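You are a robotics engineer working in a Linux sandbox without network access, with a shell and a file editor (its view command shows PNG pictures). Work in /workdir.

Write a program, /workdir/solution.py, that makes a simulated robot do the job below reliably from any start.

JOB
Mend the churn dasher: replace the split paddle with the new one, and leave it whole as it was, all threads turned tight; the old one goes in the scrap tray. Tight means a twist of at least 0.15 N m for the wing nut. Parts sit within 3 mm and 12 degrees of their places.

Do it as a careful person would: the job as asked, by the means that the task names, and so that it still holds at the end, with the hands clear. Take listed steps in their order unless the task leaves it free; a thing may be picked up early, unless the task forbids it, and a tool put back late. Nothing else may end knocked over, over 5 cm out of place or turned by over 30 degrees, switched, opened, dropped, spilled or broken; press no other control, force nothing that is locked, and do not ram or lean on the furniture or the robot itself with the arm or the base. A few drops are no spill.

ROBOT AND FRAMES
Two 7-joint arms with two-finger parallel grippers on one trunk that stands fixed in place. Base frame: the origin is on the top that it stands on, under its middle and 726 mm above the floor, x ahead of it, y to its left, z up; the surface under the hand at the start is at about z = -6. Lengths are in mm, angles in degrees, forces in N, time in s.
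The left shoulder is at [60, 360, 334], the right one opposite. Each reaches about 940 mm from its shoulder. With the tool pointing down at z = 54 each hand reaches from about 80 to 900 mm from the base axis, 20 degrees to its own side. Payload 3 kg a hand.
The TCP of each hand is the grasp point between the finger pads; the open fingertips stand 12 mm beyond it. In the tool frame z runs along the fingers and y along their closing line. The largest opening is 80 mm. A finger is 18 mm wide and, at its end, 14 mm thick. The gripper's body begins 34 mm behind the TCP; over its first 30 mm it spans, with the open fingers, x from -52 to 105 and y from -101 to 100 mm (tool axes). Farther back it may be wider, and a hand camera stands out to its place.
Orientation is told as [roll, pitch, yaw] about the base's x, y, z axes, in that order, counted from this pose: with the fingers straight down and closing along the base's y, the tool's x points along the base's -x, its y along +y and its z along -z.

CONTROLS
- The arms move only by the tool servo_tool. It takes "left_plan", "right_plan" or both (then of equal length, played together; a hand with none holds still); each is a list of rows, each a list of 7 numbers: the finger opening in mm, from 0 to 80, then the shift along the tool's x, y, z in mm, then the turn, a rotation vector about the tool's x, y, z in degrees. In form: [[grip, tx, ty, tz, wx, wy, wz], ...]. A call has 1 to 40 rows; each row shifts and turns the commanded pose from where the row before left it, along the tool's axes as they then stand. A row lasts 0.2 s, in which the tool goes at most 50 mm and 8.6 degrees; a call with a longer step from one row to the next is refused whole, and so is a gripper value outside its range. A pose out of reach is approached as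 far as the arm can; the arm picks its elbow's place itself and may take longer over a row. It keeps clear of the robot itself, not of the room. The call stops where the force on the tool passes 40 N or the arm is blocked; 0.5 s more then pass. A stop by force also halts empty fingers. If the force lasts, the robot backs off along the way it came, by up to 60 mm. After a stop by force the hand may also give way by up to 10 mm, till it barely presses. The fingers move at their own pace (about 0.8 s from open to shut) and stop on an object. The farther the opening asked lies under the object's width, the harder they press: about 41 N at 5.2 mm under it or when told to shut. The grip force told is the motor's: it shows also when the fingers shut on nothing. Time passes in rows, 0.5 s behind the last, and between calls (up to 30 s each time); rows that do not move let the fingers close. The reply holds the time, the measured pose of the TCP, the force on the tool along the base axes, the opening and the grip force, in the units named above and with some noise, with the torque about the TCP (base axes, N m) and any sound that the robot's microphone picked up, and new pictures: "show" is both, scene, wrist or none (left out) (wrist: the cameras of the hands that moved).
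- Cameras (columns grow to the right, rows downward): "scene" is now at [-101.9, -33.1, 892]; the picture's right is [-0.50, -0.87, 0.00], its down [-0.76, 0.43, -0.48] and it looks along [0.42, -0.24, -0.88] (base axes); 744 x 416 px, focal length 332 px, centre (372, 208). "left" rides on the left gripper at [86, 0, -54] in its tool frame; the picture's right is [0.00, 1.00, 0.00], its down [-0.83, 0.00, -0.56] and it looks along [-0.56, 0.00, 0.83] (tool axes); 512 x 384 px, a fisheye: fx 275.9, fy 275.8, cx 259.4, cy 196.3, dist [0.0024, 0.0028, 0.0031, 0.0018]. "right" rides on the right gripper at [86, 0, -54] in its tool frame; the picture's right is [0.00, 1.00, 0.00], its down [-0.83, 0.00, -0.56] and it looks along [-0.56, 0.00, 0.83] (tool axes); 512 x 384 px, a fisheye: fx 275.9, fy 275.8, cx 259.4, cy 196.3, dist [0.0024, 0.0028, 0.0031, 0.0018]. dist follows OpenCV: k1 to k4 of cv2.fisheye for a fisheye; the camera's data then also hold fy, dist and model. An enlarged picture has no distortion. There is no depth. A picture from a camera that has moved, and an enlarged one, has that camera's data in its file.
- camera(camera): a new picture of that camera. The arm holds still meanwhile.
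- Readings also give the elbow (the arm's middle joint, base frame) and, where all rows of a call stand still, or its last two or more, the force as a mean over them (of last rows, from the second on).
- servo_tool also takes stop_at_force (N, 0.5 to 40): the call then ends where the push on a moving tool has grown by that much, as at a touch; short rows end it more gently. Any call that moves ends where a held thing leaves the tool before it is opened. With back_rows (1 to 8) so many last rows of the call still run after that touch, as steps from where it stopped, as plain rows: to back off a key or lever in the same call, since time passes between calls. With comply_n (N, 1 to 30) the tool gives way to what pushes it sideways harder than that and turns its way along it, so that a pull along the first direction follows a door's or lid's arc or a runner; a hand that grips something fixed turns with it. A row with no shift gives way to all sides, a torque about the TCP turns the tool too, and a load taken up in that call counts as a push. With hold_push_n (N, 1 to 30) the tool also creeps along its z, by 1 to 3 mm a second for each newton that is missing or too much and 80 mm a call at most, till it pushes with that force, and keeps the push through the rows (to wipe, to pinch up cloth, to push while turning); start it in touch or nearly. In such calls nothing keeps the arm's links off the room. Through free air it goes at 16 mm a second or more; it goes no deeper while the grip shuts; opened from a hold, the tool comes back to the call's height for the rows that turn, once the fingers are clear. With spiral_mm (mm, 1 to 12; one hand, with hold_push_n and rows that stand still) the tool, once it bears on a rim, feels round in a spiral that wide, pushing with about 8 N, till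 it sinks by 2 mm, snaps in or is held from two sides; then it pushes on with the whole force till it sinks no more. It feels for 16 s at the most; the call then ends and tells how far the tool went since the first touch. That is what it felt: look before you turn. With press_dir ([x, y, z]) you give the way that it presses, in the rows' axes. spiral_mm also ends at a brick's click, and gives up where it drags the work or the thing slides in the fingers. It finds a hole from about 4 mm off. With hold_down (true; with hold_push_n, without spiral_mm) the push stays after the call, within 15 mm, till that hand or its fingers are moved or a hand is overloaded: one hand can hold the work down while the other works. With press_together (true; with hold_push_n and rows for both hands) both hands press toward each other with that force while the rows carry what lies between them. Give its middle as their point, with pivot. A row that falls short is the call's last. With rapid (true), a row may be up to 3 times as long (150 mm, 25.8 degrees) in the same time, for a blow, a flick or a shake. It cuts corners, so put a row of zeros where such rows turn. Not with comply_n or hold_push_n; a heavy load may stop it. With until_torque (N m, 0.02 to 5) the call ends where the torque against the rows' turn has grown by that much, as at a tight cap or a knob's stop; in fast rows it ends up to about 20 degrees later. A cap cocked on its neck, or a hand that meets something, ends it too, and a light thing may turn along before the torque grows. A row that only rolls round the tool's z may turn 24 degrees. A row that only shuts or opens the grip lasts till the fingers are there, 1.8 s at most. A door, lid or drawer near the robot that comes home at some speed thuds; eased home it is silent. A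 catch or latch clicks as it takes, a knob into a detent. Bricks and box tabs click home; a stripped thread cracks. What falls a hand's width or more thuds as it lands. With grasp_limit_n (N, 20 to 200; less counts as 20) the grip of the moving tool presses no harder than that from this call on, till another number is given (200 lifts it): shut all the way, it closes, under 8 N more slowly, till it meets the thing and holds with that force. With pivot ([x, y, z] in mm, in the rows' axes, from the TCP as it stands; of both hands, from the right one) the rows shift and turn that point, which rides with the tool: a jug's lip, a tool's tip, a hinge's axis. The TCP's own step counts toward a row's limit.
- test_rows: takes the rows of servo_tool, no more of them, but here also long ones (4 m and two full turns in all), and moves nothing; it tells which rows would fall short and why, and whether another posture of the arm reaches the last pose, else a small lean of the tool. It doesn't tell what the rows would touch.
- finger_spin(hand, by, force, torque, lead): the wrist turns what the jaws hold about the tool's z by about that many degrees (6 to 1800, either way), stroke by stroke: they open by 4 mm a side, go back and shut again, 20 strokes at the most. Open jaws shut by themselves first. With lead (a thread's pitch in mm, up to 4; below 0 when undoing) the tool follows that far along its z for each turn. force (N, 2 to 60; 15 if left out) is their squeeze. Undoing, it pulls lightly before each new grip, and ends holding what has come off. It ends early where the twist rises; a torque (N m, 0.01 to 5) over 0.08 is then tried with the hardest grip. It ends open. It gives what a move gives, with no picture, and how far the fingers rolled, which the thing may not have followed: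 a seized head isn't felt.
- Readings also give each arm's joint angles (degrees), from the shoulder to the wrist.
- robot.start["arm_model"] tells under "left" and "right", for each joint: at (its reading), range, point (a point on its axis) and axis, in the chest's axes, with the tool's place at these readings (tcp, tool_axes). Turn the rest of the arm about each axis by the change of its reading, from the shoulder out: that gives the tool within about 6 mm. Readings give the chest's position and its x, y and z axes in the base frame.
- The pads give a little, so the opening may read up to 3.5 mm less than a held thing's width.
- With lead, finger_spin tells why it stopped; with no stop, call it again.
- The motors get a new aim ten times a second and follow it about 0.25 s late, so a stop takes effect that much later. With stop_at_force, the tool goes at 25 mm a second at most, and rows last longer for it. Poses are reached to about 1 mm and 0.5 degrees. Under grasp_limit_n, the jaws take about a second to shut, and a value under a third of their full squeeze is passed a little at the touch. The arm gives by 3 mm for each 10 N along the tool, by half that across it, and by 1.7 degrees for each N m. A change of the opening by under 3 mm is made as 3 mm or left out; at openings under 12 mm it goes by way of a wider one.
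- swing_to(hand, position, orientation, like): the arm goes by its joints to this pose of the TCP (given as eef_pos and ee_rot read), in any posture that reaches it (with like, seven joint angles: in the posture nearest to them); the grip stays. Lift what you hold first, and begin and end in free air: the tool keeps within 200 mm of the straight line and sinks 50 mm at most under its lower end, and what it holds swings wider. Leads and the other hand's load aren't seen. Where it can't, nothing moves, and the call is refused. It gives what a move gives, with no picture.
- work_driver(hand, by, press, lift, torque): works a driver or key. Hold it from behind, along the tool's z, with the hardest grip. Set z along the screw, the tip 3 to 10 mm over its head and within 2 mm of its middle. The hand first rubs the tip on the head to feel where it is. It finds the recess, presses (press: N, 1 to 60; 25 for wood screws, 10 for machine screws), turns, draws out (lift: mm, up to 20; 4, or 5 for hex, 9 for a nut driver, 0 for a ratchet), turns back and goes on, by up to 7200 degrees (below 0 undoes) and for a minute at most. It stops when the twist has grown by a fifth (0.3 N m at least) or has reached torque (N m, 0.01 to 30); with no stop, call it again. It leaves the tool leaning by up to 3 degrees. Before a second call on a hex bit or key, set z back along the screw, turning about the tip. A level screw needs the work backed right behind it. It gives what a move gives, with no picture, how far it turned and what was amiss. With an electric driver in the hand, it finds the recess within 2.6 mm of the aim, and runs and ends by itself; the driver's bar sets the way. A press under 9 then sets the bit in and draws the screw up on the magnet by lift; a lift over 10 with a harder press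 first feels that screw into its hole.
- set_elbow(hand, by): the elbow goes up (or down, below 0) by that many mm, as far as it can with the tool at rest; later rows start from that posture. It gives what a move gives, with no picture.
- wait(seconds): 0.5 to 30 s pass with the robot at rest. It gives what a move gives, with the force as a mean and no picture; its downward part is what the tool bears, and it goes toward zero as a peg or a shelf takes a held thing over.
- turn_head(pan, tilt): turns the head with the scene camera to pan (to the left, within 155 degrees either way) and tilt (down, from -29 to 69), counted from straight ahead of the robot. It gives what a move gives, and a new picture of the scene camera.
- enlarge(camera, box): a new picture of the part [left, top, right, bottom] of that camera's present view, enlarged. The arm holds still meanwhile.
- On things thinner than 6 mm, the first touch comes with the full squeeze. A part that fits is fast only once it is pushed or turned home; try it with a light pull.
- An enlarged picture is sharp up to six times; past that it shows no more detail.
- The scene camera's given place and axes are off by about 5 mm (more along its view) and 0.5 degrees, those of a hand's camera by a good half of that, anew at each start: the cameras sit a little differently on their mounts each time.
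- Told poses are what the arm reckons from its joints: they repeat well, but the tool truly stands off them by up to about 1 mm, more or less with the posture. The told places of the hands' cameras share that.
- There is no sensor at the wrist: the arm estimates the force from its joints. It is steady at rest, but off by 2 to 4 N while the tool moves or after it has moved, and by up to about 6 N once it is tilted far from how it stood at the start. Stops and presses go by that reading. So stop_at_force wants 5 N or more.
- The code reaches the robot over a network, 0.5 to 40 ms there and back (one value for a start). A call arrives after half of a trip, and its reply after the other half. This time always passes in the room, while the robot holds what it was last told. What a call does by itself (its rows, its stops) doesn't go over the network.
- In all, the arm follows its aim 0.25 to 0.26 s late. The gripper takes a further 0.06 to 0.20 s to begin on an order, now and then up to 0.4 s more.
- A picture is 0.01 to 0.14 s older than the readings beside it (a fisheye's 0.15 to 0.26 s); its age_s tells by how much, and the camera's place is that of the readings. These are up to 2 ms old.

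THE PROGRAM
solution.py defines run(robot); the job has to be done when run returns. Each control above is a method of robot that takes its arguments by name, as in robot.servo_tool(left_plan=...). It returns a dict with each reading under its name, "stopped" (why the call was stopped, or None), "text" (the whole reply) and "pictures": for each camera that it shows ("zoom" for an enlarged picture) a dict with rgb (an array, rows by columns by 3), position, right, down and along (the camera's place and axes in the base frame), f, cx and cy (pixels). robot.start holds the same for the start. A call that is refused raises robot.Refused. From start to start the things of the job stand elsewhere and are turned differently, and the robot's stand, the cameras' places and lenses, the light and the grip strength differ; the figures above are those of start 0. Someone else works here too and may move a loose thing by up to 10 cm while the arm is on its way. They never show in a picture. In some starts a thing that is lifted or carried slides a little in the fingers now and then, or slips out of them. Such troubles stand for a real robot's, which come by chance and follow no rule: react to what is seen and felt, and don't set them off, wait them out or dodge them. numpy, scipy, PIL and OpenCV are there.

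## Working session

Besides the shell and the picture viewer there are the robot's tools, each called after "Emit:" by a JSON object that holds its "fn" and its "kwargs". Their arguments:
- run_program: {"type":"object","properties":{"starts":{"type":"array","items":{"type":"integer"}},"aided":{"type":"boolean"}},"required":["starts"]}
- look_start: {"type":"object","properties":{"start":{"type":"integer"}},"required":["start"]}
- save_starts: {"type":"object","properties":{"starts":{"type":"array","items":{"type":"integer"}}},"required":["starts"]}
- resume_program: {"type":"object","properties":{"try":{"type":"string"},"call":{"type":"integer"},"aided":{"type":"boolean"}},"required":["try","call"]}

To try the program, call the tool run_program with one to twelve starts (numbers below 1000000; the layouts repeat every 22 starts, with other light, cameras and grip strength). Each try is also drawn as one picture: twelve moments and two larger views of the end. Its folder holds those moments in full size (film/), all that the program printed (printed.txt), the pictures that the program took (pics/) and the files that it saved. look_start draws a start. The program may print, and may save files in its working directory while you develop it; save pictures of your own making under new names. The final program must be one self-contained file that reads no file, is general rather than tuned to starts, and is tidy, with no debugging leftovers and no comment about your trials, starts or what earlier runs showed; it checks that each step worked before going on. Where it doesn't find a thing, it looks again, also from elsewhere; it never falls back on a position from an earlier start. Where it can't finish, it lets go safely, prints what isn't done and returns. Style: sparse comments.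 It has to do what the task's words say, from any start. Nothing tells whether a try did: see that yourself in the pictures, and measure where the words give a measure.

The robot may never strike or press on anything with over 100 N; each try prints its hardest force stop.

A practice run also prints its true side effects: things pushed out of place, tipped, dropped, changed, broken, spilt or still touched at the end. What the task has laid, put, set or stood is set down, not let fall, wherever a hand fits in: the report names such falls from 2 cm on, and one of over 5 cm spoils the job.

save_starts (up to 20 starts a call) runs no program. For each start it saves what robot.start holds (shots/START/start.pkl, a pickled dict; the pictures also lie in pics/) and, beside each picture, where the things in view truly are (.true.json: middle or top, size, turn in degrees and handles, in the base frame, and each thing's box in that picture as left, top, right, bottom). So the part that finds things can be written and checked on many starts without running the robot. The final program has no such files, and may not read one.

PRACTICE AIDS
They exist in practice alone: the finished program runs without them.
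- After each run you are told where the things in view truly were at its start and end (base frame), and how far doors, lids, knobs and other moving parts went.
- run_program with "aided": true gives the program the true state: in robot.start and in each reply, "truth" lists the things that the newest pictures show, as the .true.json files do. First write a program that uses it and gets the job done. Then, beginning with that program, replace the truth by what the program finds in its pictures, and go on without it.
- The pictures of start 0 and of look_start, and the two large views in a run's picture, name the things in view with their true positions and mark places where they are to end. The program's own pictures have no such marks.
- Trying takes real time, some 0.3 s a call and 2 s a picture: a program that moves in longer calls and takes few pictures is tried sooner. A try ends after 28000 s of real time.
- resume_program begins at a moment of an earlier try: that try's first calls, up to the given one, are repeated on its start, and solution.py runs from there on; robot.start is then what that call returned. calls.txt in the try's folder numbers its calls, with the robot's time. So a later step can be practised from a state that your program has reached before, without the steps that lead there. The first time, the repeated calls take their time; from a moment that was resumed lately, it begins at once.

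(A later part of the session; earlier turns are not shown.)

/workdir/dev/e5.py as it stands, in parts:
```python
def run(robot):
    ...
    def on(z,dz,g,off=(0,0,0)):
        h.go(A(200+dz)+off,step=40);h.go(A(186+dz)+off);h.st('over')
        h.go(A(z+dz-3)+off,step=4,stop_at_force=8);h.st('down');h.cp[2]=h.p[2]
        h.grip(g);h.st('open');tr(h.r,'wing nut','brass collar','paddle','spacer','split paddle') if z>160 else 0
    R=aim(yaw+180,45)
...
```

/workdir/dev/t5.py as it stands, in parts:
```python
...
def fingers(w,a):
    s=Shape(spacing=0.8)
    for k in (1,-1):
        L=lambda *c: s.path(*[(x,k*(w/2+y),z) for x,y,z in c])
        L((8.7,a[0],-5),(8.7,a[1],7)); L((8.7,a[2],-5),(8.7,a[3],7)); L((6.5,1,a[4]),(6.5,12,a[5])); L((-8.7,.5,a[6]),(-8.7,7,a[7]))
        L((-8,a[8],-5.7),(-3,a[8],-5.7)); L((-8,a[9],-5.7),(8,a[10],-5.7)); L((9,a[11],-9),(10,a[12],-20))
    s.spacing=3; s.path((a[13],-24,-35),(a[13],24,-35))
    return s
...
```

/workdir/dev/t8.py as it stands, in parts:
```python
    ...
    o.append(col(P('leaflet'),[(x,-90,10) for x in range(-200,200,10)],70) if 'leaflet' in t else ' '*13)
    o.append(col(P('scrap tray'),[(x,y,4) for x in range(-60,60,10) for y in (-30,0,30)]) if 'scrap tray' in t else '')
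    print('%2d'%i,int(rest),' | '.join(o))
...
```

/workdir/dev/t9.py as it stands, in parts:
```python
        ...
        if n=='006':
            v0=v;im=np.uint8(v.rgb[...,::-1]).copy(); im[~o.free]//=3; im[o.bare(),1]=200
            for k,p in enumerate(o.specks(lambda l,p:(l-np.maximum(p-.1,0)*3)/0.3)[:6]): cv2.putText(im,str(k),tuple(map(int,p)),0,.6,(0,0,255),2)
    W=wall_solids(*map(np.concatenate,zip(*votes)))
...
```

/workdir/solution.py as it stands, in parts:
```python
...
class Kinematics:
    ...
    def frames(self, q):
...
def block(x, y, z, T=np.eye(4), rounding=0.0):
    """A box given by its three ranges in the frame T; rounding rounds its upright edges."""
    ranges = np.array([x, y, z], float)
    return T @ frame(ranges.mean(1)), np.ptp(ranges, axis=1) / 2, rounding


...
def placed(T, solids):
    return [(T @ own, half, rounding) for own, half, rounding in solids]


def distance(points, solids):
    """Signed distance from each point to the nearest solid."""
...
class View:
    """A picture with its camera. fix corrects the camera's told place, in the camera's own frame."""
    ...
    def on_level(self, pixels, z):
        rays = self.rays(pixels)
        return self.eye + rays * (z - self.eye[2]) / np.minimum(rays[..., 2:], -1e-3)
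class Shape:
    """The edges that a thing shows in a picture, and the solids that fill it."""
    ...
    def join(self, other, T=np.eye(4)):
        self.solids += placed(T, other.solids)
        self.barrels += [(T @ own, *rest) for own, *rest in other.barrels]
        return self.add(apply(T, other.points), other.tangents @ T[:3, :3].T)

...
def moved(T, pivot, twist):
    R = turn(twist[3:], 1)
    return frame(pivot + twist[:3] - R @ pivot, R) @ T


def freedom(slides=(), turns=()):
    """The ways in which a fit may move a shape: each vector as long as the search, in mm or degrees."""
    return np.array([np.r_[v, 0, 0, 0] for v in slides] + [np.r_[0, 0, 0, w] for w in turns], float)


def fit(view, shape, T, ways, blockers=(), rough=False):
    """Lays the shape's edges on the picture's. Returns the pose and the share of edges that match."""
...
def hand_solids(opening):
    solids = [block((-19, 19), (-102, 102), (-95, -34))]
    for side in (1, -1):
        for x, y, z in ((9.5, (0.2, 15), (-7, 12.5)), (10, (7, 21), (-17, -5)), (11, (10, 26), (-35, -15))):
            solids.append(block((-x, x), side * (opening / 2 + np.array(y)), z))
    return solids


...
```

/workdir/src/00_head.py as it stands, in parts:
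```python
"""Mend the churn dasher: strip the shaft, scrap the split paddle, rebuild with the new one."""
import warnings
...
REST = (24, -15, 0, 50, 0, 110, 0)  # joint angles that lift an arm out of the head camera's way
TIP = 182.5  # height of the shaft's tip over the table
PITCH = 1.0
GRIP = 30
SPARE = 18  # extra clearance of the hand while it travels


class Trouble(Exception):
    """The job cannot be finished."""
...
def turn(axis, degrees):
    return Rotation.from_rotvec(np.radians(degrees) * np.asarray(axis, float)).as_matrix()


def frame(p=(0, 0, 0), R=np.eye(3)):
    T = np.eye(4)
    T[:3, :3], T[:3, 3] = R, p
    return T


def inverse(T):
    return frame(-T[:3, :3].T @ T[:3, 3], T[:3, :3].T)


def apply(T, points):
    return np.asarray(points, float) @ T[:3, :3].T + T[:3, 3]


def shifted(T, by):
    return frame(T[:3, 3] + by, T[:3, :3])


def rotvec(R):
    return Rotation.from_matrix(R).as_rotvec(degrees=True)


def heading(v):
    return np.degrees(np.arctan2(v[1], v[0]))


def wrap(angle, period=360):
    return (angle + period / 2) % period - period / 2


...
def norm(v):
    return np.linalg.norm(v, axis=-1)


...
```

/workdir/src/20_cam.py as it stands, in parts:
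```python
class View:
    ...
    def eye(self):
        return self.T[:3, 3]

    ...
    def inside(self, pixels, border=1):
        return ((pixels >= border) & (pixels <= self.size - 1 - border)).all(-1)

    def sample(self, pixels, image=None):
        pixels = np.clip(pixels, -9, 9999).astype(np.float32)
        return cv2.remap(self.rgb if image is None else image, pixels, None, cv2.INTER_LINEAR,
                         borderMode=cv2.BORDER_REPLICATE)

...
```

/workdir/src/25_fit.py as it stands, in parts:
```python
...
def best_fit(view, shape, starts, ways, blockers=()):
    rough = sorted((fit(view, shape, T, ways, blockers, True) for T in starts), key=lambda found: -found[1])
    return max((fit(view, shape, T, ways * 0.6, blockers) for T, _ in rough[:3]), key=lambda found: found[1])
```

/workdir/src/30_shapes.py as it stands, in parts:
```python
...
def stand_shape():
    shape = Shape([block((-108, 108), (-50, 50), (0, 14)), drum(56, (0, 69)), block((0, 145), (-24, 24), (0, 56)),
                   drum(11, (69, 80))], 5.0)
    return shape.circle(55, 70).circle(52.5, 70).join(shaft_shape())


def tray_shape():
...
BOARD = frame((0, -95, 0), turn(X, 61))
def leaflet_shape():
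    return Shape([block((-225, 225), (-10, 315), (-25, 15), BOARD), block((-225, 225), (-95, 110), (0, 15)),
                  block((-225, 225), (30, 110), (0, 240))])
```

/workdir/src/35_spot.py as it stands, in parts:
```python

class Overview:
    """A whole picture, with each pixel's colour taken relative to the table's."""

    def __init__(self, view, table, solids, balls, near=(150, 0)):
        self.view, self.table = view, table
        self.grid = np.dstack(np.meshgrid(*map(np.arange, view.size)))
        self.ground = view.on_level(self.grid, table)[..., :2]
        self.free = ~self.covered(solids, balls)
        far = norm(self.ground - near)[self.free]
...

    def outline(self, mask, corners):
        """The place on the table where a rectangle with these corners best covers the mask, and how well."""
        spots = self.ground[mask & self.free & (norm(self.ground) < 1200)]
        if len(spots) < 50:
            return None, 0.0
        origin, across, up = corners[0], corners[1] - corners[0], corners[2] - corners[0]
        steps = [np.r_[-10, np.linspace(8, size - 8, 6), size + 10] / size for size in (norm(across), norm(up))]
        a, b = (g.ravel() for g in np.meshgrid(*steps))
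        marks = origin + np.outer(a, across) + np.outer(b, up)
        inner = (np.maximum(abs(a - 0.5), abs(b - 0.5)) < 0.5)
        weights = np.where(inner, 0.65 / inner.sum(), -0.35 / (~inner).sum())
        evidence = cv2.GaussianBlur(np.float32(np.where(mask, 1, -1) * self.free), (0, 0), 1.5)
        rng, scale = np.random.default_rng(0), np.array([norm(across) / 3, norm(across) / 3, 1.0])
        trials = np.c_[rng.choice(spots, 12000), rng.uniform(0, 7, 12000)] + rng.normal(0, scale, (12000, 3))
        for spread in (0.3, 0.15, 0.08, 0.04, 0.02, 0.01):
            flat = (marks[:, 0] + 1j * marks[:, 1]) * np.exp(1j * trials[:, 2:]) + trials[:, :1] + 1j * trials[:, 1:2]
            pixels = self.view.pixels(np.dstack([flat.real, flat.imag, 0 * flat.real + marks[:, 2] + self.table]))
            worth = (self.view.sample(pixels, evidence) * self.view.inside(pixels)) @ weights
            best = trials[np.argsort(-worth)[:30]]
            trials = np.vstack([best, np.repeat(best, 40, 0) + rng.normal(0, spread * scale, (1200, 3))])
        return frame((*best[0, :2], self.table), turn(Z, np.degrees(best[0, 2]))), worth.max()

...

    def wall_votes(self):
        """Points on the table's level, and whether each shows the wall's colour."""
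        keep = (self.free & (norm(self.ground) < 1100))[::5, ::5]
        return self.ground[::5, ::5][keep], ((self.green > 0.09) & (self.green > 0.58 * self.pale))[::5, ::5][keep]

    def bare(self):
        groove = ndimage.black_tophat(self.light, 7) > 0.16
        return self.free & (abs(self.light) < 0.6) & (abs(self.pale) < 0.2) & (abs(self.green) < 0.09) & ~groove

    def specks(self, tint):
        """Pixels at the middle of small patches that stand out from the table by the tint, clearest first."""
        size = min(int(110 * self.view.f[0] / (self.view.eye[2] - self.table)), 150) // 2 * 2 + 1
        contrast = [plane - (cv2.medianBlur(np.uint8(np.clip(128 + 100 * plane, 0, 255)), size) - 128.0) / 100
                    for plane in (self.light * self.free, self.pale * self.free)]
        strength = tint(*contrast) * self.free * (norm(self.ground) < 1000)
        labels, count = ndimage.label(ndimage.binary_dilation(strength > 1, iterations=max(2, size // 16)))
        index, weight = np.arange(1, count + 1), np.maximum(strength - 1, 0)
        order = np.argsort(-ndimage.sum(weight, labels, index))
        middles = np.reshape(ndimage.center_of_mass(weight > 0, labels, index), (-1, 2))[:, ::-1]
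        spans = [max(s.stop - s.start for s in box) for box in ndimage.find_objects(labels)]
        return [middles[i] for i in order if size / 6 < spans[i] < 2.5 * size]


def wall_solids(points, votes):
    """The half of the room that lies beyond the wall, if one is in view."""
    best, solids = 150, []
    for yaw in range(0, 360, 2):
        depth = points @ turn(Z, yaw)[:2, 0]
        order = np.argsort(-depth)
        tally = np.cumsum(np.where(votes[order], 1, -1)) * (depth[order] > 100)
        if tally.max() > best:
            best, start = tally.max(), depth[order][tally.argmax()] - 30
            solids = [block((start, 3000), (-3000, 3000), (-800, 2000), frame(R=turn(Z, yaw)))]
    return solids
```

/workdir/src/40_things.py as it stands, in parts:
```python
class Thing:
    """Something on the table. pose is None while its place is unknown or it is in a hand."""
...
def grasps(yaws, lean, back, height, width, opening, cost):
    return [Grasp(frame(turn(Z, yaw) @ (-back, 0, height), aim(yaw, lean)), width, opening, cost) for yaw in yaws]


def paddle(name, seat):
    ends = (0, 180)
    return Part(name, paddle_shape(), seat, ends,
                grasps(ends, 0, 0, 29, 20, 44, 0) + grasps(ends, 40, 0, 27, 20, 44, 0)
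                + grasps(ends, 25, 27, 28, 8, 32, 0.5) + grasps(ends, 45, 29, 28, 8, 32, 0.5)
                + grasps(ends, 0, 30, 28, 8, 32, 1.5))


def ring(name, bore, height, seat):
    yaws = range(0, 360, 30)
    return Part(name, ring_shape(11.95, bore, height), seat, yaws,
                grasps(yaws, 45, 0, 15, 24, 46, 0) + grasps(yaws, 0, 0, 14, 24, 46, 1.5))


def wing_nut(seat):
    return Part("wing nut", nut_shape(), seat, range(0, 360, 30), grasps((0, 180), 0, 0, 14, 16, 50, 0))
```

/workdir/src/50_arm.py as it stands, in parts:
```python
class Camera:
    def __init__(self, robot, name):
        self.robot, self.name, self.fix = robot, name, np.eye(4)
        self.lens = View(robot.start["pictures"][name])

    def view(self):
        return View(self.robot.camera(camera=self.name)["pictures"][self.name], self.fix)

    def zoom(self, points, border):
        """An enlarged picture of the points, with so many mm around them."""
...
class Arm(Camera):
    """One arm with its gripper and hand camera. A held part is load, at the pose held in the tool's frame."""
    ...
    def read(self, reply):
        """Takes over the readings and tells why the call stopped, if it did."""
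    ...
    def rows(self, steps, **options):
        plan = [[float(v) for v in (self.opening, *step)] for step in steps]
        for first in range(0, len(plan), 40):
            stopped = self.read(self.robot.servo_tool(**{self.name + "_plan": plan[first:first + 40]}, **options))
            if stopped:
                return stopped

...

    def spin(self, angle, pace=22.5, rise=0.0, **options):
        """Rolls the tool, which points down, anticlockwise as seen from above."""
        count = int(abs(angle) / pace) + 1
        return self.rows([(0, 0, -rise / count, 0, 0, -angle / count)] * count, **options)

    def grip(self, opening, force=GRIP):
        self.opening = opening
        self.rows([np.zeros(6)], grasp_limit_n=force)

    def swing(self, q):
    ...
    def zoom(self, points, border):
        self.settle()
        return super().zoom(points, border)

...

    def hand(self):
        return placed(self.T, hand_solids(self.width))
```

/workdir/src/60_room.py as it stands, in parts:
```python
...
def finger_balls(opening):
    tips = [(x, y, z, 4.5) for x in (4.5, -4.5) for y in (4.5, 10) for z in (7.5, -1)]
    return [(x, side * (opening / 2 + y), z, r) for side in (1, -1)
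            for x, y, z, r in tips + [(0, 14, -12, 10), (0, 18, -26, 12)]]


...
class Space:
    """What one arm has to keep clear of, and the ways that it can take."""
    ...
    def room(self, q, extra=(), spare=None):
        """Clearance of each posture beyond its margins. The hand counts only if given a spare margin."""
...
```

View /workdir/v/a.png

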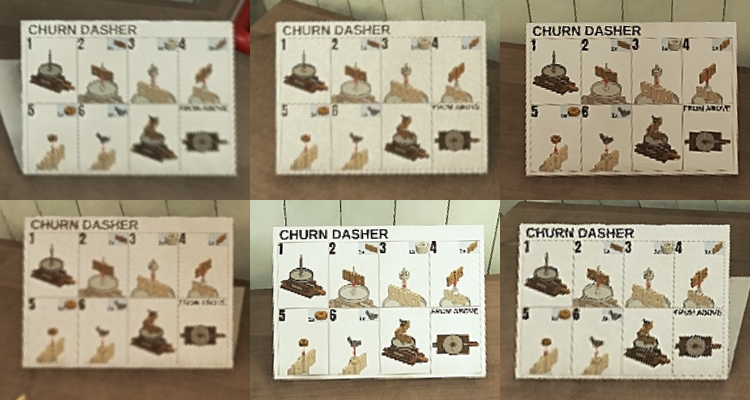

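```bash
cd /workdir && python3 - <<'EOF'
s=open('src/35_spot.py').read()
a=s.index('    def outline');b=s.index('    def wall_votes')
s=s[:a]+'''    def match(self, evidence, on, off):
        """The pose on the table that best puts the marks on onto the evidence and the marks off beside it."""
        spots = self.ground[(evidence > 0) & self.free & (norm(self.ground) < 1200)]
        if len(spots) < 50:
            return None, 0.0
        marks = np.vstack([on, off])
        weights = np.r_[np.full(len(on), 0.5 / len(on)), np.full(len(off), -0.5 / len(off))]
        evidence = cv2.GaussianBlur(np.float32(np.clip(evidence, -1, 1) * self.free), (0, 0), 1.5)
        rng, scale = np.random.default_rng(0), np.array([marks[:, 0].max(), marks[:, 0].max(), 1.5])
        trials = np.c_[rng.choice(spots, 30000), rng.uniform(0, 7, 30000)] + rng.normal(0, scale / 2, (30000, 3))
        for spread in (0.15, 0.1, 0.06, 0.03, 0.015, 0.01):
            flat = (marks[:, 0] + 1j * marks[:, 1]) * np.exp(1j * trials[:, 2:]) + trials[:, :1] + 1j * trials[:, 1:2]
            pixels = self.view.pixels(np.dstack([flat.real, flat.imag, 0 * flat.real + marks[:, 2] + self.table]))
            worth = (self.view.sample(pixels, evidence) * self.view.inside(pixels)) @ weights
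            best = trials[np.argsort(-worth)[:int(1000 * spread)]]
            trials = np.vstack([best, np.resize(best, (4000, 3)) + rng.normal(0, spread * scale, (4000, 3))])
        return frame((*best[0, :2], self.table), turn(Z, np.degrees(best[0, 2]))), worth.max()

    def tray(self):
        xs, ys = np.linspace(-70, 70, 6), np.linspace(-46, 46, 5)
        return self.match(5 * (self.pale - 0.65), lattice(xs, ys, 33),
                          lattice(xs, (-68, 68), 33) + lattice((-93, 93), ys, 33))

    def leaflet(self):
        paper = ndimage.minimum_filter(self.light + np.minimum(self.pale, 0.4), 3)
        gutters = lattice((-195, -105, 0, 105, 195), (20, 110, 240), 0) + lattice((40, 110, 180), (285,), 0)
        drawings = lattice((-150, -50, 50, 150), (200,), 0) + lattice((50, 150), (55, 70), 0)
        around = lattice(np.linspace(-190, 190, 5), (-15,), 0) + lattice((-228, 228), (10, 60, 120, 180), 0)
        return self.match(3 * (paper - 0.4), apply(BOARD, gutters), apply(BOARD, drawings + around))

'''+s[b:]
s=s.replace('''class Overview:''','''def lattice(xs, ys, z):
    return [(x, y, z) for x in xs for y in ys]


class Overview:''')
a=s.index('    def specks');b=s.index('def wall_solids')
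s=s[:a]+'''    def specks(self, strength):
        """The middles of small patches where strength passes 1, as pixels, the clearest first."""
        span = 100 * self.view.f[0] / (self.view.eye[2] - self.table)
        weight = np.clip(strength - 1, 0, 2) * self.free * (norm(self.ground) < 1000)
        labels, count = ndimage.label(ndimage.binary_dilation(weight > 0, iterations=max(2, int(span / 12))))
        index = np.arange(1, count + 1)
        middles = np.reshape(ndimage.center_of_mass(weight > 0, labels, index), (-1, 2))[:, ::-1]
        sizes = [max(s.stop - s.start for s in box) for box in ndimage.find_objects(labels)]
        return [middles[i] for i in np.argsort(-ndimage.sum(weight, labels, index)) if 0.25 < sizes[i] / span < 2.2]

    def wood(self):
        return np.minimum(self.light / 0.35, 1 + self.green / 0.03) - np.maximum(self.pale - 0.08, 0) / 0.08


'''+s[b:]
open('src/35_spot.py','w').write(s)
s=open('dev/t9.py').read()
s=s.replace("o.specks(lambda l,p:(l-np.maximum(p-.1,0)*3)/0.3)","o.specks(o.wood())").replace("if l>.4","if l>.45").replace("; im[o.bare(),1]=200","; im[o.wood()>1]=(0,255,0)")
open('dev/t9.py','w').write(s)
EOF
cd dev; python3 t9.py
```

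```text
0 006 [ 522. -419.  165.] 0.9 [ 521. -100.  -34.] 0.82 ([522.0, -99.0], -34.0) 0.55
0 009 [ -13.   -4. -153.] 0.27 [-452.  247.   -5.] 0.42 ([522.0, -99.0], -34.0) 0.42
0 010 [ 519. -429.  166.] 0.9 [ 516. -109.  -34.] 0.72 ([522.0, -99.0], -34.0) 0.43
wall 48.0 503.99
1 006 [  61. -151.   57.] 0.89 [ 474.   50. -107.] 0.96 ([479.0, 60.0], -108.0) 0.46
1 009 [  79. -141.   54.] 0.27 [ 488.   61. -108.] 0.81 ([479.0, 60.0], -108.0) 0.48
1 010 [  49. -135.   59.] 0.9 [ 466.   65. -108.] 0.64 ([479.0, 60.0], -108.0) 0.45
wall -40.0 499.25
7 006 [ 148. -125.  -80.] 0.97 [562.  85. -84.] 0.96 ([563.0, 97.0], -85.0) 0.44
7 009 [ 163. -115.  -76.] 0.59 [577.  98. -84.] 0.79 ([563.0, 97.0], -85.0) 0.47
7 010 [ 139. -116.  102.] 0.98 [ 555. -101.  -92.] 0.58 ([563.0, 97.0], -85.0) 0.47
wall -4.0 507.05
10 006 [286. 174.  68.] 0.95 [ 604.  -15. -121.] 0.94 ([593.0, -7.0], -122.0) 0.47
10 009 [287. 190.  68.] 0.97 [ 605.    1. -122.] 0.82 ([593.0, -7.0], -122.0) 0.46
10 010 [268. 169.  68.] 0.58 [ 586.  -24. -123.] 0.74 ([593.0, -7.0], -122.0) 0.46
wall -42.0 503.9
11 006 [ 357. -314.  -95.] 0.96 [589. -96. -90.] 0.95 ([602.0, -92.0], -92.0) 0.55
11 009 [-20.   5. 178.] 0.28 [-960.  517.   80.] 0.39 ([602.0, -92.0], -92.0) 0.48
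11 010 [ 351. -300.  -96.] 0.97 [ 566. -275.  -97.] 0.6 ([602.0, -92.0], -92.0) 0.46
wall 2.0 505.72
14 006 [ 114.  108. -134.] 0.9 [ 458.  114. -129.] 0.85 ([465.0, 112.0], -129.0) 0.46
14 009 [ 109.  100. -134.] 0.88 [ 455.  105. -127.] 0.93 ([465.0, 112.0], -129.0) 0.53
14 010 [ 127.  105. -134.] 0.48 [ 469.  113. -128.] 0.46 ([465.0, 112.0], -129.0) 0.48
wall -42.0 498.04
21 006 [214. 280.  85.] 0.8 [940. -70. -83.] 0.42  0.48
21 009 [211. 281.  84.] 0.74 [-182.  -17.   85.] 0.52  0.49
21 010 [-10.   5. 154.] 0.27 [-190.  -97.   85.] 0.46  0.56
wall 178.0 508.8
```

View /workdir/v/a.png

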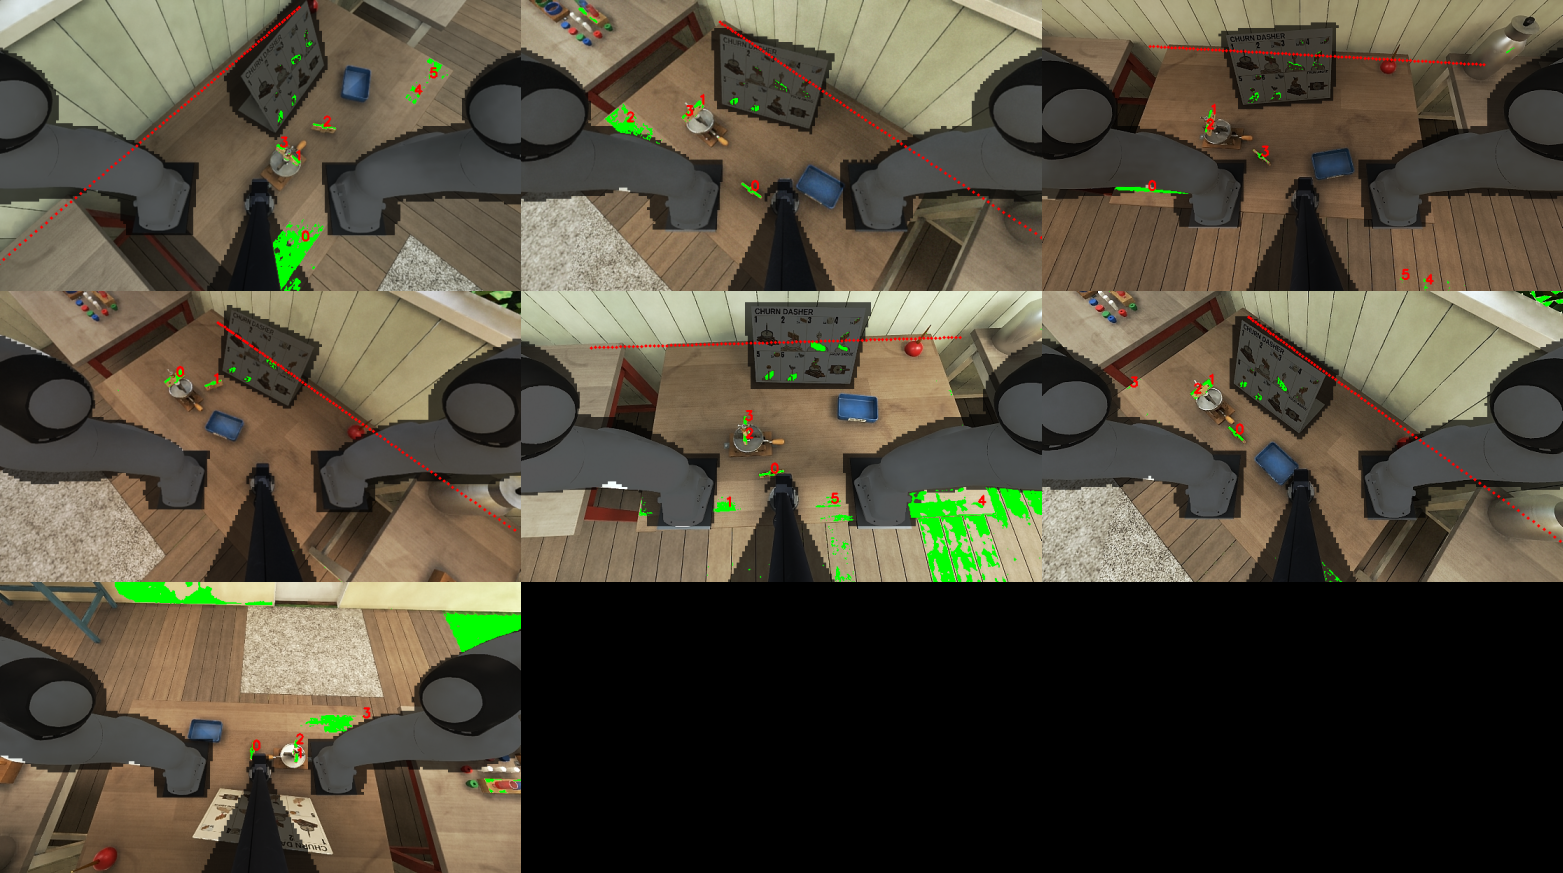

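```bash
cd /workdir && python3 - <<'EOF'
s=open('src/35_spot.py').read()
s=s.replace("""        weight = np.clip(strength - 1, 0, 2) * self.free * (norm(self.ground) < 1000)
        labels, count = ndimage.label(ndimage.binary_dilation(weight > 0, iterations=max(2, int(span / 12))))
""","""        standing = ndimage.white_tophat(np.maximum(strength, 0), int(span / 2))
        weight = np.clip(standing - 0.8, 0, 2) * self.free * (norm(self.ground) < 1000)
        labels, count = ndimage.label(ndimage.distance_transform_edt(weight == 0) < span / 6)
""").replace("if 0.25 < sizes[i] / span < 2.2]","if 0.38 < sizes[i] / span < 2.2]").replace("small patches where strength passes 1","small patches that stand out by their strength")
open('src/35_spot.py','w').write(s)
s=open('src/50_arm.py').read()
a=s.index('    def spin');b=s.index('    def grip')
s=s[:a]+'''    def roll(self, angle, pace=23.0, **options):
        """Rolls the tool, which points down, anticlockwise as seen from above."""
        count = int(abs(angle) / pace) + 1
        return self.rows([(0, 0, 0, 0, 0, -angle / count)] * count, **options)

    def wind(self, pivot, angle, **options):
        """Turns the tool about an upright thread through the pivot."""
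        count = int(abs(angle) / 8) + 1
        step = inverse(self.T) @ moved(self.T, pivot, np.r_[PITCH / 360 * Z, Z] * angle / count)
        return self.rows([(*step[:3, 3], *rotvec(step[:3, :3]))] * count, **options)

'''+s[b:]
open('src/50_arm.py','w').write(s)
EOF
cat > src/70_bench.py <<'EOF'


class Bench:
    """What is known of the table and the things on it, and the looks that keep it up to date."""

    def __init__(self, robot):
        self.robot, self.head = robot, Camera(robot, "scene")
        self.arms = [Arm(robot, "left"), Arm(robot, "right")]
        self.stand, self.tray = Thing("dasher", stand_shape()), Thing("scrap tray", tray_shape())
        self.leaflet = Thing("leaflet", leaflet_shape())
        self.old, self.new = paddle("split paddle", frame(80 * Z)), paddle("new paddle", frame(80 * Z))
        self.nut = wing_nut(frame(173.5 * Z))
        above = [ring("spacer", 6.1, 14, frame(115.7 * Z)), paddle("upper paddle", frame(129.6 * Z, turn(Z, 90))),
                 ring("brass collar", 3.3, 8, frame(165.5 * Z)), self.nut]
        self.stack, self.whole = [self.old, *above], [self.new, *above]
        self.things = [self.stand, self.tray, self.leaflet, self.old, *self.whole]
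        self.table, self.walls, self.spots = 0.0, [], np.zeros((0, 3))

    def solids(self, *but):
        return [solid for thing in self.things if thing not in but for solid in thing.solids()]

    def space(self, arm, *but, resting=True):
        other = self.arms[arm is self.arms[0]]
        centres, radii, _ = other.kin.balls(other.rest if resting else other.q, finger_balls(other.width))
        top = block((-3000, 3000), (-3000, 3000), (self.table - 900, self.table))
        return Space(arm, [*self.solids(*but), *self.walls, top], (centres[0], radii))

    def overview(self, view, *but, near=(150, 0)):
        balls = [arm.kin.balls(arm.q) for arm in self.arms]
        solids = ROBOT_SOLIDS + self.solids(*but)
        for arm in self.arms:
            solids += arm.blockers()
        return Overview(view, self.table, solids, (np.vstack([b[0][0] for b in balls]), np.r_[balls[0][1], balls[1][1]]),
                        near)

    def face(self, pan):
        self.head.lens = View(self.robot.turn_head(pan=float(pan), tilt=69)["pictures"]["scene"])
        return self.head.lens

    def dasher(self):
        shape = Shape().join(self.stand.shape)
        for part in self.stack:
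            shape.join(part.shape, part.seat if part.pose is None else inverse(self.stand.pose) @ part.pose)
        return shape

    def put_dasher(self, T):
        for part in self.stack:
            part.pose = T @ (part.seat if part.pose is None else inverse(self.stand.pose) @ part.pose)
        self.stand.pose = T

    def survey(self):
        """Finds everything with the head camera, turning it until all is seen."""
        views, scores = {}, {self.tray: 0.45, self.leaflet: 0.45}
        for pan in (90, -90, 0, 150, -150):
            views[pan] = self.face(pan)
            seen = self.overview(views[pan], *self.things)
            for thing, (T, score) in ((self.tray, seen.tray()), (self.leaflet, seen.leaflet())):
                if score > scores[thing]:
                    thing.pose, scores[thing] = T, score
            if len(views) >= 3 and min(scores.values()) > 0.7:
                break
        log("survey", *scores.values())
        votes = [self.overview(view).wall_votes() for view in views.values()]
        self.walls = wall_solids(*map(np.concatenate, zip(*votes)))
        for pan in PANS:
            seen = self.overview(self.face(pan))
            for pixel in seen.specks(seen.wood())[:8]:
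                if self.stand.pose is None or self.new.pose is None:
                    self.identify(seen.view, pixel)
            if self.stand.pose is not None and self.new.pose is not None:
                break
        for thing in (self.stand, self.tray):
            if thing.pose is None:
                raise Trouble(f"the {thing.name} is nowhere to be seen")
        self.find_spots(self.overview(views[0]))
        if self.new.pose is None:
            self.find(self.new)

    def identify(self, view, pixel):
        """Looks closely at a patch of light wood: it is the dasher's upper paddle, the new one, or neither."""
        low, high = (view.on_level(pixel, self.table + z) - z * Z for z in (28, 158))
        if self.stand.pose is not None and norm(self.stand.pose[:3, 3] - high) < 50:
            return
        close = self.head.zoom([low, high, high + TIP * Z], 75)
        ways, dasher = freedom([22 * X, 22 * Y], [18 * Z]), self.dasher()
        starts = [frame(R=turn(Z, yaw)) for yaw in range(0, 180, 30)]
        whole, whole_score = best_fit(close, dasher, [shifted(T, high) for T in starts], ways, ROBOT_SOLIDS)
        lid_score = fit(close, self.stand.shape, whole, ways / 20, ROBOT_SOLIDS + placed(whole, dasher.solids))[1]
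        loose, loose_score = best_fit(close, self.new.shape, [shifted(T, low) for T in starts], ways, ROBOT_SOLIDS)
        log("identify", low, whole_score, lid_score, loose_score)
        if min(whole_score, lid_score) > 0.52:
            crank = [np.diff(view.sample(view.pixels(apply(whole, [lattice(side * np.arange(95, 135, 5), (-9, 0, 9), 35)])))[0, :, 1::-1]).max()
                     for side in (1, -1)]
            log("crank", *crank)
            self.put_dasher(whole @ frame(R=turn(Z, 180 * np.argmax(crank))))
        elif loose_score > 0.5:
            self.new.pose = loose

    def find_spots(self, seen):
        """Lists bare places to put parts down, each with how far it lies outside what surely is table."""
        corners = [(0, 0)] + [apply(T, half * (x, y, 0))[:2] for T, half, _ in self.solids() if T[2, 3] < 30
                              for x in (1, -1) for y in (1, -1)]
        hull = cv2.convexHull(np.float32(corners))
        grid = np.dstack(np.meshgrid(np.arange(-300, 800, 3.0), np.arange(-800, 800, 3.0), self.table))
        pixels = seen.view.pixels(grid)
        bare = seen.view.sample(pixels, np.float32(seen.bare())) * seen.view.inside(pixels)
        clean = ndimage.uniform_filter(bare, 27) > 0.985
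        spots = [(x, y, -cv2.pointPolygonTest(hull, (x, y), True)) for x, y, _ in grid[::9, ::9][clean[::9, ::9]]]
        self.spots = np.reshape([spot for spot in spots if spot[2] < 110], (-1, 3))

    def parking(self, part):
        """Poses in which the part could stand on the table, each with its price, cheapest first."""
        points = self.spots * (1, 1, 0) + (self.table + 15) * Z
        loose = distance(points, self.solids(part, self.stand, *self.stack))
        fixed = distance(points, [*ROBOT_SOLIDS, *self.stand.solids(), *self.walls])
        prices = (norm(points - self.stand.pose[:3, 3]) / 120 + np.maximum(self.spots[:, 2], 0) / 60
                  + np.maximum(110 - loose, 0) / 25 + np.maximum(90 - fixed, 0) / 30)
        reach = part.shape.points[:, 0].max() + 25
        return sorted(((price, frame(point - 15 * Z, self.stand.pose[:3, :3] @ turn(Z, yaw)))
                       for price, point, gap in zip(prices, points, np.minimum(loose, fixed)) if gap > reach
                       for yaw in range(0, 360, 45)), key=lambda place: place[0])

    def choose_rests(self):
        """Has each arm rest with its shoulder turned out of the way of the dasher."""
        for arm in self.arms:
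            postures = np.array([REST] + [(yaw, -50, 0, 95, 0, 110, 0) for yaw in (60, 85, 110)], float)
            centres, radii, links = arm.kin.balls(postures)
            gaps = (norm(centres[..., :2] - self.stand.pose[:2, 3]) - radii)[:, links <= 1].min(1)
            worth = np.minimum(gaps, 135) - np.arange(4) - 999 * (self.space(arm).room(postures, spare=SPARE) < 0)
            arm.rest = postures[worth.argmax()]

    def sight_shaft(self, arm, view, reach=4.0):
        """Corrects the dasher's pose from a picture of this arm's camera."""
        top = self.stack[-1].pose[2, 3] if self.stack else 0
        T, score = fit(view, self.dasher(), self.stand.pose, freedom(reach * np.eye(3), [reach / 2 * Z]), arm.blockers())
        log("shaft", score, T[:3, 3] - self.stand.pose[:3, 3], heading(T[:3, 0]))
        if score < GOOD_FIT:
            return reach < 10 and self.sight_shaft(arm, view, 20.0)
        self.put_dasher(T if reach > 10 else frame(T[:3, 3], self.stand.pose[:3, :3]))
        return True

    def sight(self, arm, view, thing, reach):
        """Corrects a thing's pose from a picture of this arm's camera; false if it is not there."""
        ways = freedom([reach * X, reach * Y, min(reach, 5) * Z], [min(reach, 12) * Z])
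        T, score = fit(view, thing.shape, thing.pose, ways, arm.blockers() + self.solids(thing))
        log("sight", thing.name, score, T[:3, 3] - thing.pose[:3, 3], wrap(heading(T[:3, 0]) - heading(thing.pose[:3, 0])))
        if score >= GOOD_FIT:
            thing.pose = T
        return score >= GOOD_FIT

    def inspect(self, arm, view):
        """Measures how the part lies in the fingers."""
        axes, part = arm.T[:3, :3].T, arm.load
        ways = freedom(axes * [[7], [2], [7]], axes * [[5], [12], [12 if part is self.nut else 5]])
        starts = [arm.T @ arm.held @ frame(R=turn(Z, yaw)) for yaw in ((0, 25, -25) if part is self.nut else (0,))]
        T, score = best_fit(view, part.shape, starts, ways, placed(arm.T, hand_solids(arm.width)))
        change = inverse(arm.T @ arm.held) @ T
        log("held", part.name, score, change[:3, 3], rotvec(change[:3, :3]))
        if score >= GOOD_FIT:
            arm.held = inverse(arm.T) @ T
        return score >= GOOD_FIT

    def set_table(self, z):
        for thing in (self.tray, self.leaflet, self.new):
            if thing.pose is not None:
                thing.pose = shifted(thing.pose, (z - self.table) * Z)
        self.table = z

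    def find(self, part):
        raise Trouble(f"the {part.name} is nowhere to be seen")
EOF
cat > src/80_plan.py <<'EOF'


Plan = namedtuple("Plan", "cost arm grasp pick target place")


class Planner:
    """Chooses the arm, the grasp and the postures for taking a part from where it is to a target."""

    def __init__(self, bench, part):
        self.bench, self.part, self.known = bench, part, {}
        self.spaces = {arm: bench.space(arm, part) for arm in bench.arms}

    def way_in(self, pose, grasp):
        """Tool poses from free air down to the grasp. At the shaft it starts to one side, to see the tip."""
        T, foot = pose @ grasp.T, self.bench.stand.pose[:3, 3]
        if norm(pose[:2, 3] - foot[:2]) > 8:
            return [shifted(T, rise * Z) for rise in (70, 30, 0)]
        rise = foot[2] + TIP + 20 - pose[2, 3]
        aside = 20 * T[:3, 1] - 24 * np.cross(Z, T[:3, 1]) + 8 * Z
        return [shifted(T, rise * Z + aside)] + [shifted(T, share * rise * Z) for share in (1, 0.5, 0)]

    def cheapest(self, arm, poses, opening, q):
        key = arm, poses[0].tobytes(), len(poses)
        if key not in self.known:
            self.known[key] = self.spaces[arm].postures(poses, opening)
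        postures, costs = self.known[key]
        costs = costs + np.abs(postures - q) @ (3, 3, 3, 2, 2, 1, 1) / 600
        return (costs.min(), postures[costs.argmin()]) if len(costs) else (np.inf, None)

    def reach(self, arm, pose, grasp, q):
        poses = self.way_in(pose, grasp)
        if self.part is self.bench.nut and len(poses) > 3:
            poses += [moved(poses[-1], pose[:3, 3], np.r_[0, 0, 0, yaw * Z]) for yaw in (48, 95, 30, -30, -95)]
        return self.cheapest(arm, poses, grasp.opening, q)

    def picks(self):
        for arm in self.bench.arms:
            if arm.load is self.part:
                return [Plan(0, arm, Grasp(inverse(arm.held), arm.width, arm.width + 22, 0), arm.q, None, None)]
        plans = []
        for arm, other in zip(self.bench.arms, self.bench.arms[::-1]):
            change = 0.8 * (np.abs(other.q - other.rest).max() > 25)
            for grasp in self.part.grasps:
                cost, q = self.reach(arm, self.part.pose, grasp, arm.q)
                if q is not None:
                    plans.append(Plan(cost + grasp.cost + change, arm, grasp, q, None, None))
        return sorted(plans, key=lambda plan: plan.cost)

    def direct(self, targets, useful=lambda target: True):
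        """The cheapest way to one of the priced targets with a single grasp, or None."""
        options = []
        for pick in self.picks():
            closing = pick.arm.kin.frames(pick.pick)[-1][0, :3, 1]
            options += [(pick.cost + price + 0.4 * norm(target[:3, :3] @ pick.grasp.T[:3, 1] - closing), pick, target)
                        for price, target in targets]
        best, patience = Plan(np.inf, *[None] * 5), 40
        for bound, pick, target in sorted(options, key=lambda option: option[0])[:4000]:
            patience -= best.arm is not None
            if bound + 1 > best.cost or not patience:
                break
            cost, q = self.reach(pick.arm, target, pick.grasp, pick.pick)
            if bound + cost < best.cost and useful(target):
                best = pick._replace(cost=bound + cost, target=target, place=q)
        return best if best.arm else None

    def toward(self, targets):
        """A way to a target, or else to a place on the table from which another grasp gets there."""
        plan = self.direct(targets)
        if plan is None or plan.cost > 14:
            finishers = [(arm, grasp) for arm in self.bench.arms for grasp in self.part.grasps
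                         if any(self.reach(arm, target, grasp, arm.q)[0] < 8 for _, target in targets[:60])]
            relay = finishers and self.direct(self.bench.parking(self.part), lambda pose: any(
                self.reach(arm, pose, grasp, arm.q)[0] < 4.5 for arm, grasp in finishers))
            plan = relay or plan
        if not plan:
            raise Trouble(f"no hand can bring the {self.part.name} to its place")
        return plan

    def at_nut(self):
        """The arm, its posture and the middle of the half turn in which it works the nut."""
        grasp = self.part.grasps[0]
        plans = [Plan(cost, arm, grasp, q, pose, None) for arm in self.bench.arms
                 for pose in (self.part.pose @ spin for spin in self.part.turns)
                 for cost, q in [self.reach(arm, pose, grasp, arm.q)] if q is not None]
        if not plans:
            raise Trouble("no hand can turn the wing nut")
        return min(plans, key=lambda plan: plan.cost)
EOF
python3 - <<'EOF'
s=open('/workdir/src/50_arm.py').read()
s=s.replace('''    def hand(self):
        return placed(self.T, hand_solids(self.width))
''','''    def blockers(self):
        load = placed(self.held, self.load.shape.solids) if self.load else []
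        return placed(self.T, hand_solids(self.width) + load)
''')
open('/workdir/src/50_arm.py','w').write(s)
s=open('/workdir/src/00_head.py').read()
s=s.replace("GRIP = 30\n","GRIP = 30\nGOOD_FIT = 0.4\nPANS = (0, 60, -60, 140, -140)\n")
open('/workdir/src/00_head.py','w').write(s)
EOF
cat > dev/devlog.py <<'EOF'


def log(*a):
    print(*[np.round(x, 2) if isinstance(x, (float, np.floating, np.ndarray)) else x for x in a], file=LOG, flush=True)


LOG = open("log.txt", "w")
np.set_printoptions(suppress=True, linewidth=200)
EOF
cat > dev/e10.py <<'EOF'
def run(robot):
    import pickle,time
    b=Bench(robot)
    for arm in b.arms:
        q0=arm.q
        for k in (0.5,1): arm.swing(q0+k*(arm.rest-q0))
    t0=time.process_time()
    try: b.survey()
    finally:
        tr={}
        for pan in (0,):
            for t in robot.turn_head(pan=pan,tilt=69)['truth']: tr.setdefault(t['name'],t)
        pickle.dump(dict(poses=[t.pose for t in b.things],walls=b.walls,spots=b.spots,truth=tr),open('survey.pkl','wb'))
        log('cpu',time.process_time()-t0)
EOF
cat src/*.py dev/devlog.py dev/e10.py > solution.py
```

```text
(no output)
```

Emit:
{"fn": "run_program", "kwargs": {"starts": [22,43], "aided": true}}

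```text
start 22: the program ran to its end; ended at 25 s after 11 calls; force stops 0; side effects: none; picture: runs/015_start22/film.png
truly, at the start (base frame, mm): paddle middle [309.0, -260.0, 12.0], turned -102.0 degrees; spacer middle [147.0, -93.0, 117.0], turned -40.0 degrees; paddle middle [147.0, -93.0, 142.0], turned 50.0 degrees; brass collar middle [147.0, -93.0, 164.0], turned -40.0 degrees; wing nut middle [147.0, -93.0, 178.0], turned -40.0 degrees; split paddle middle [147.0, -93.0, 92.0], turned -40.0 degrees; dash scrap top [531.0, -424.0, -2.0], turned -14.0 degrees; leaflet middle [522.0, -99.0, 127.0], turned -34.0 degrees
truly, at the end (base frame, mm): paddle middle [309.0, -260.0, 12.0], turned -102.0 degrees; spacer middle [147.0, -93.0, 117.0], turned -40.0 degrees; paddle middle [147.0, -93.0, 142.0], turned 50.0 degrees; brass collar middle [147.0, -93.0, 164.0], turned -40.0 degrees; wing nut middle [147.0, -93.0, 178.0], turned -40.0 degrees; split paddle middle [147.0, -93.0, 92.0], turned -40.0 degrees; dash scrap top [531.0, -424.0, -2.0], turned -14.0 degrees

start 43: the program ran to its end; ended at 30 s after 12 calls; force stops 0; side effects: none; picture: runs/015_start43/film.png
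truly, at the start (base frame, mm): paddle middle [107.0, 36.0, 10.0], turned -8.0 degrees; spacer middle [70.0, -153.0, 114.0], turned 88.0 degrees; paddle middle [70.0, -153.0, 139.0], turned 178.0 degrees; brass collar middle [70.0, -153.0, 161.0], turned 88.0 degrees; wing nut middle [70.0, -153.0, 175.0], turned 88.0 degrees; split paddle middle [70.0, -153.0, 90.0], turned 88.0 degrees; dash scrap top [216.0, 279.0, -4.0], turned 85.0 degrees
truly, at the end (base frame, mm): paddle middle [107.0, 36.0, 10.0], turned -8.0 degrees; spacer middle [70.0, -153.0, 114.0], turned 88.0 degrees; paddle middle [70.0, -153.0, 139.0], turned 178.0 degrees; brass collar middle [70.0, -153.0, 161.0], turned 88.0 degrees; wing nut middle [70.0, -153.0, 175.0], turned 88.0 degrees; split paddle middle [70.0, -153.0, 90.0], turned 88.0 degrees; dash scrap top [216.0, 279.0, -4.0], turned 85.0 degrees
```

```bash
cd /workdir; tail -n 20 runs/015*/log.txt; ls runs/015_start22
```

```text
==> runs/015_start22/log.txt <==
survey 0.88 0.82
identify [ 184.32 -110.2     0.  ] 0.76 0.72 0.45
crank 7.44 64.41
identify [ 311.18 -264.05    0.  ] 0.17 0.07 0.9
cpu 8.36

==> runs/015_start43/log.txt <==
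survey 0.84 0.81
identify [108.62  37.19   0.  ] 0.23 0.09 0.83
identify [ 106.32 -177.41    0.  ] 0.73 0.86 0.38
crank 53.38 10.97
cpu 8.71
calls.txt
film
film.png
log.txt
pics
printed.txt
solution.py
survey.pkl
```

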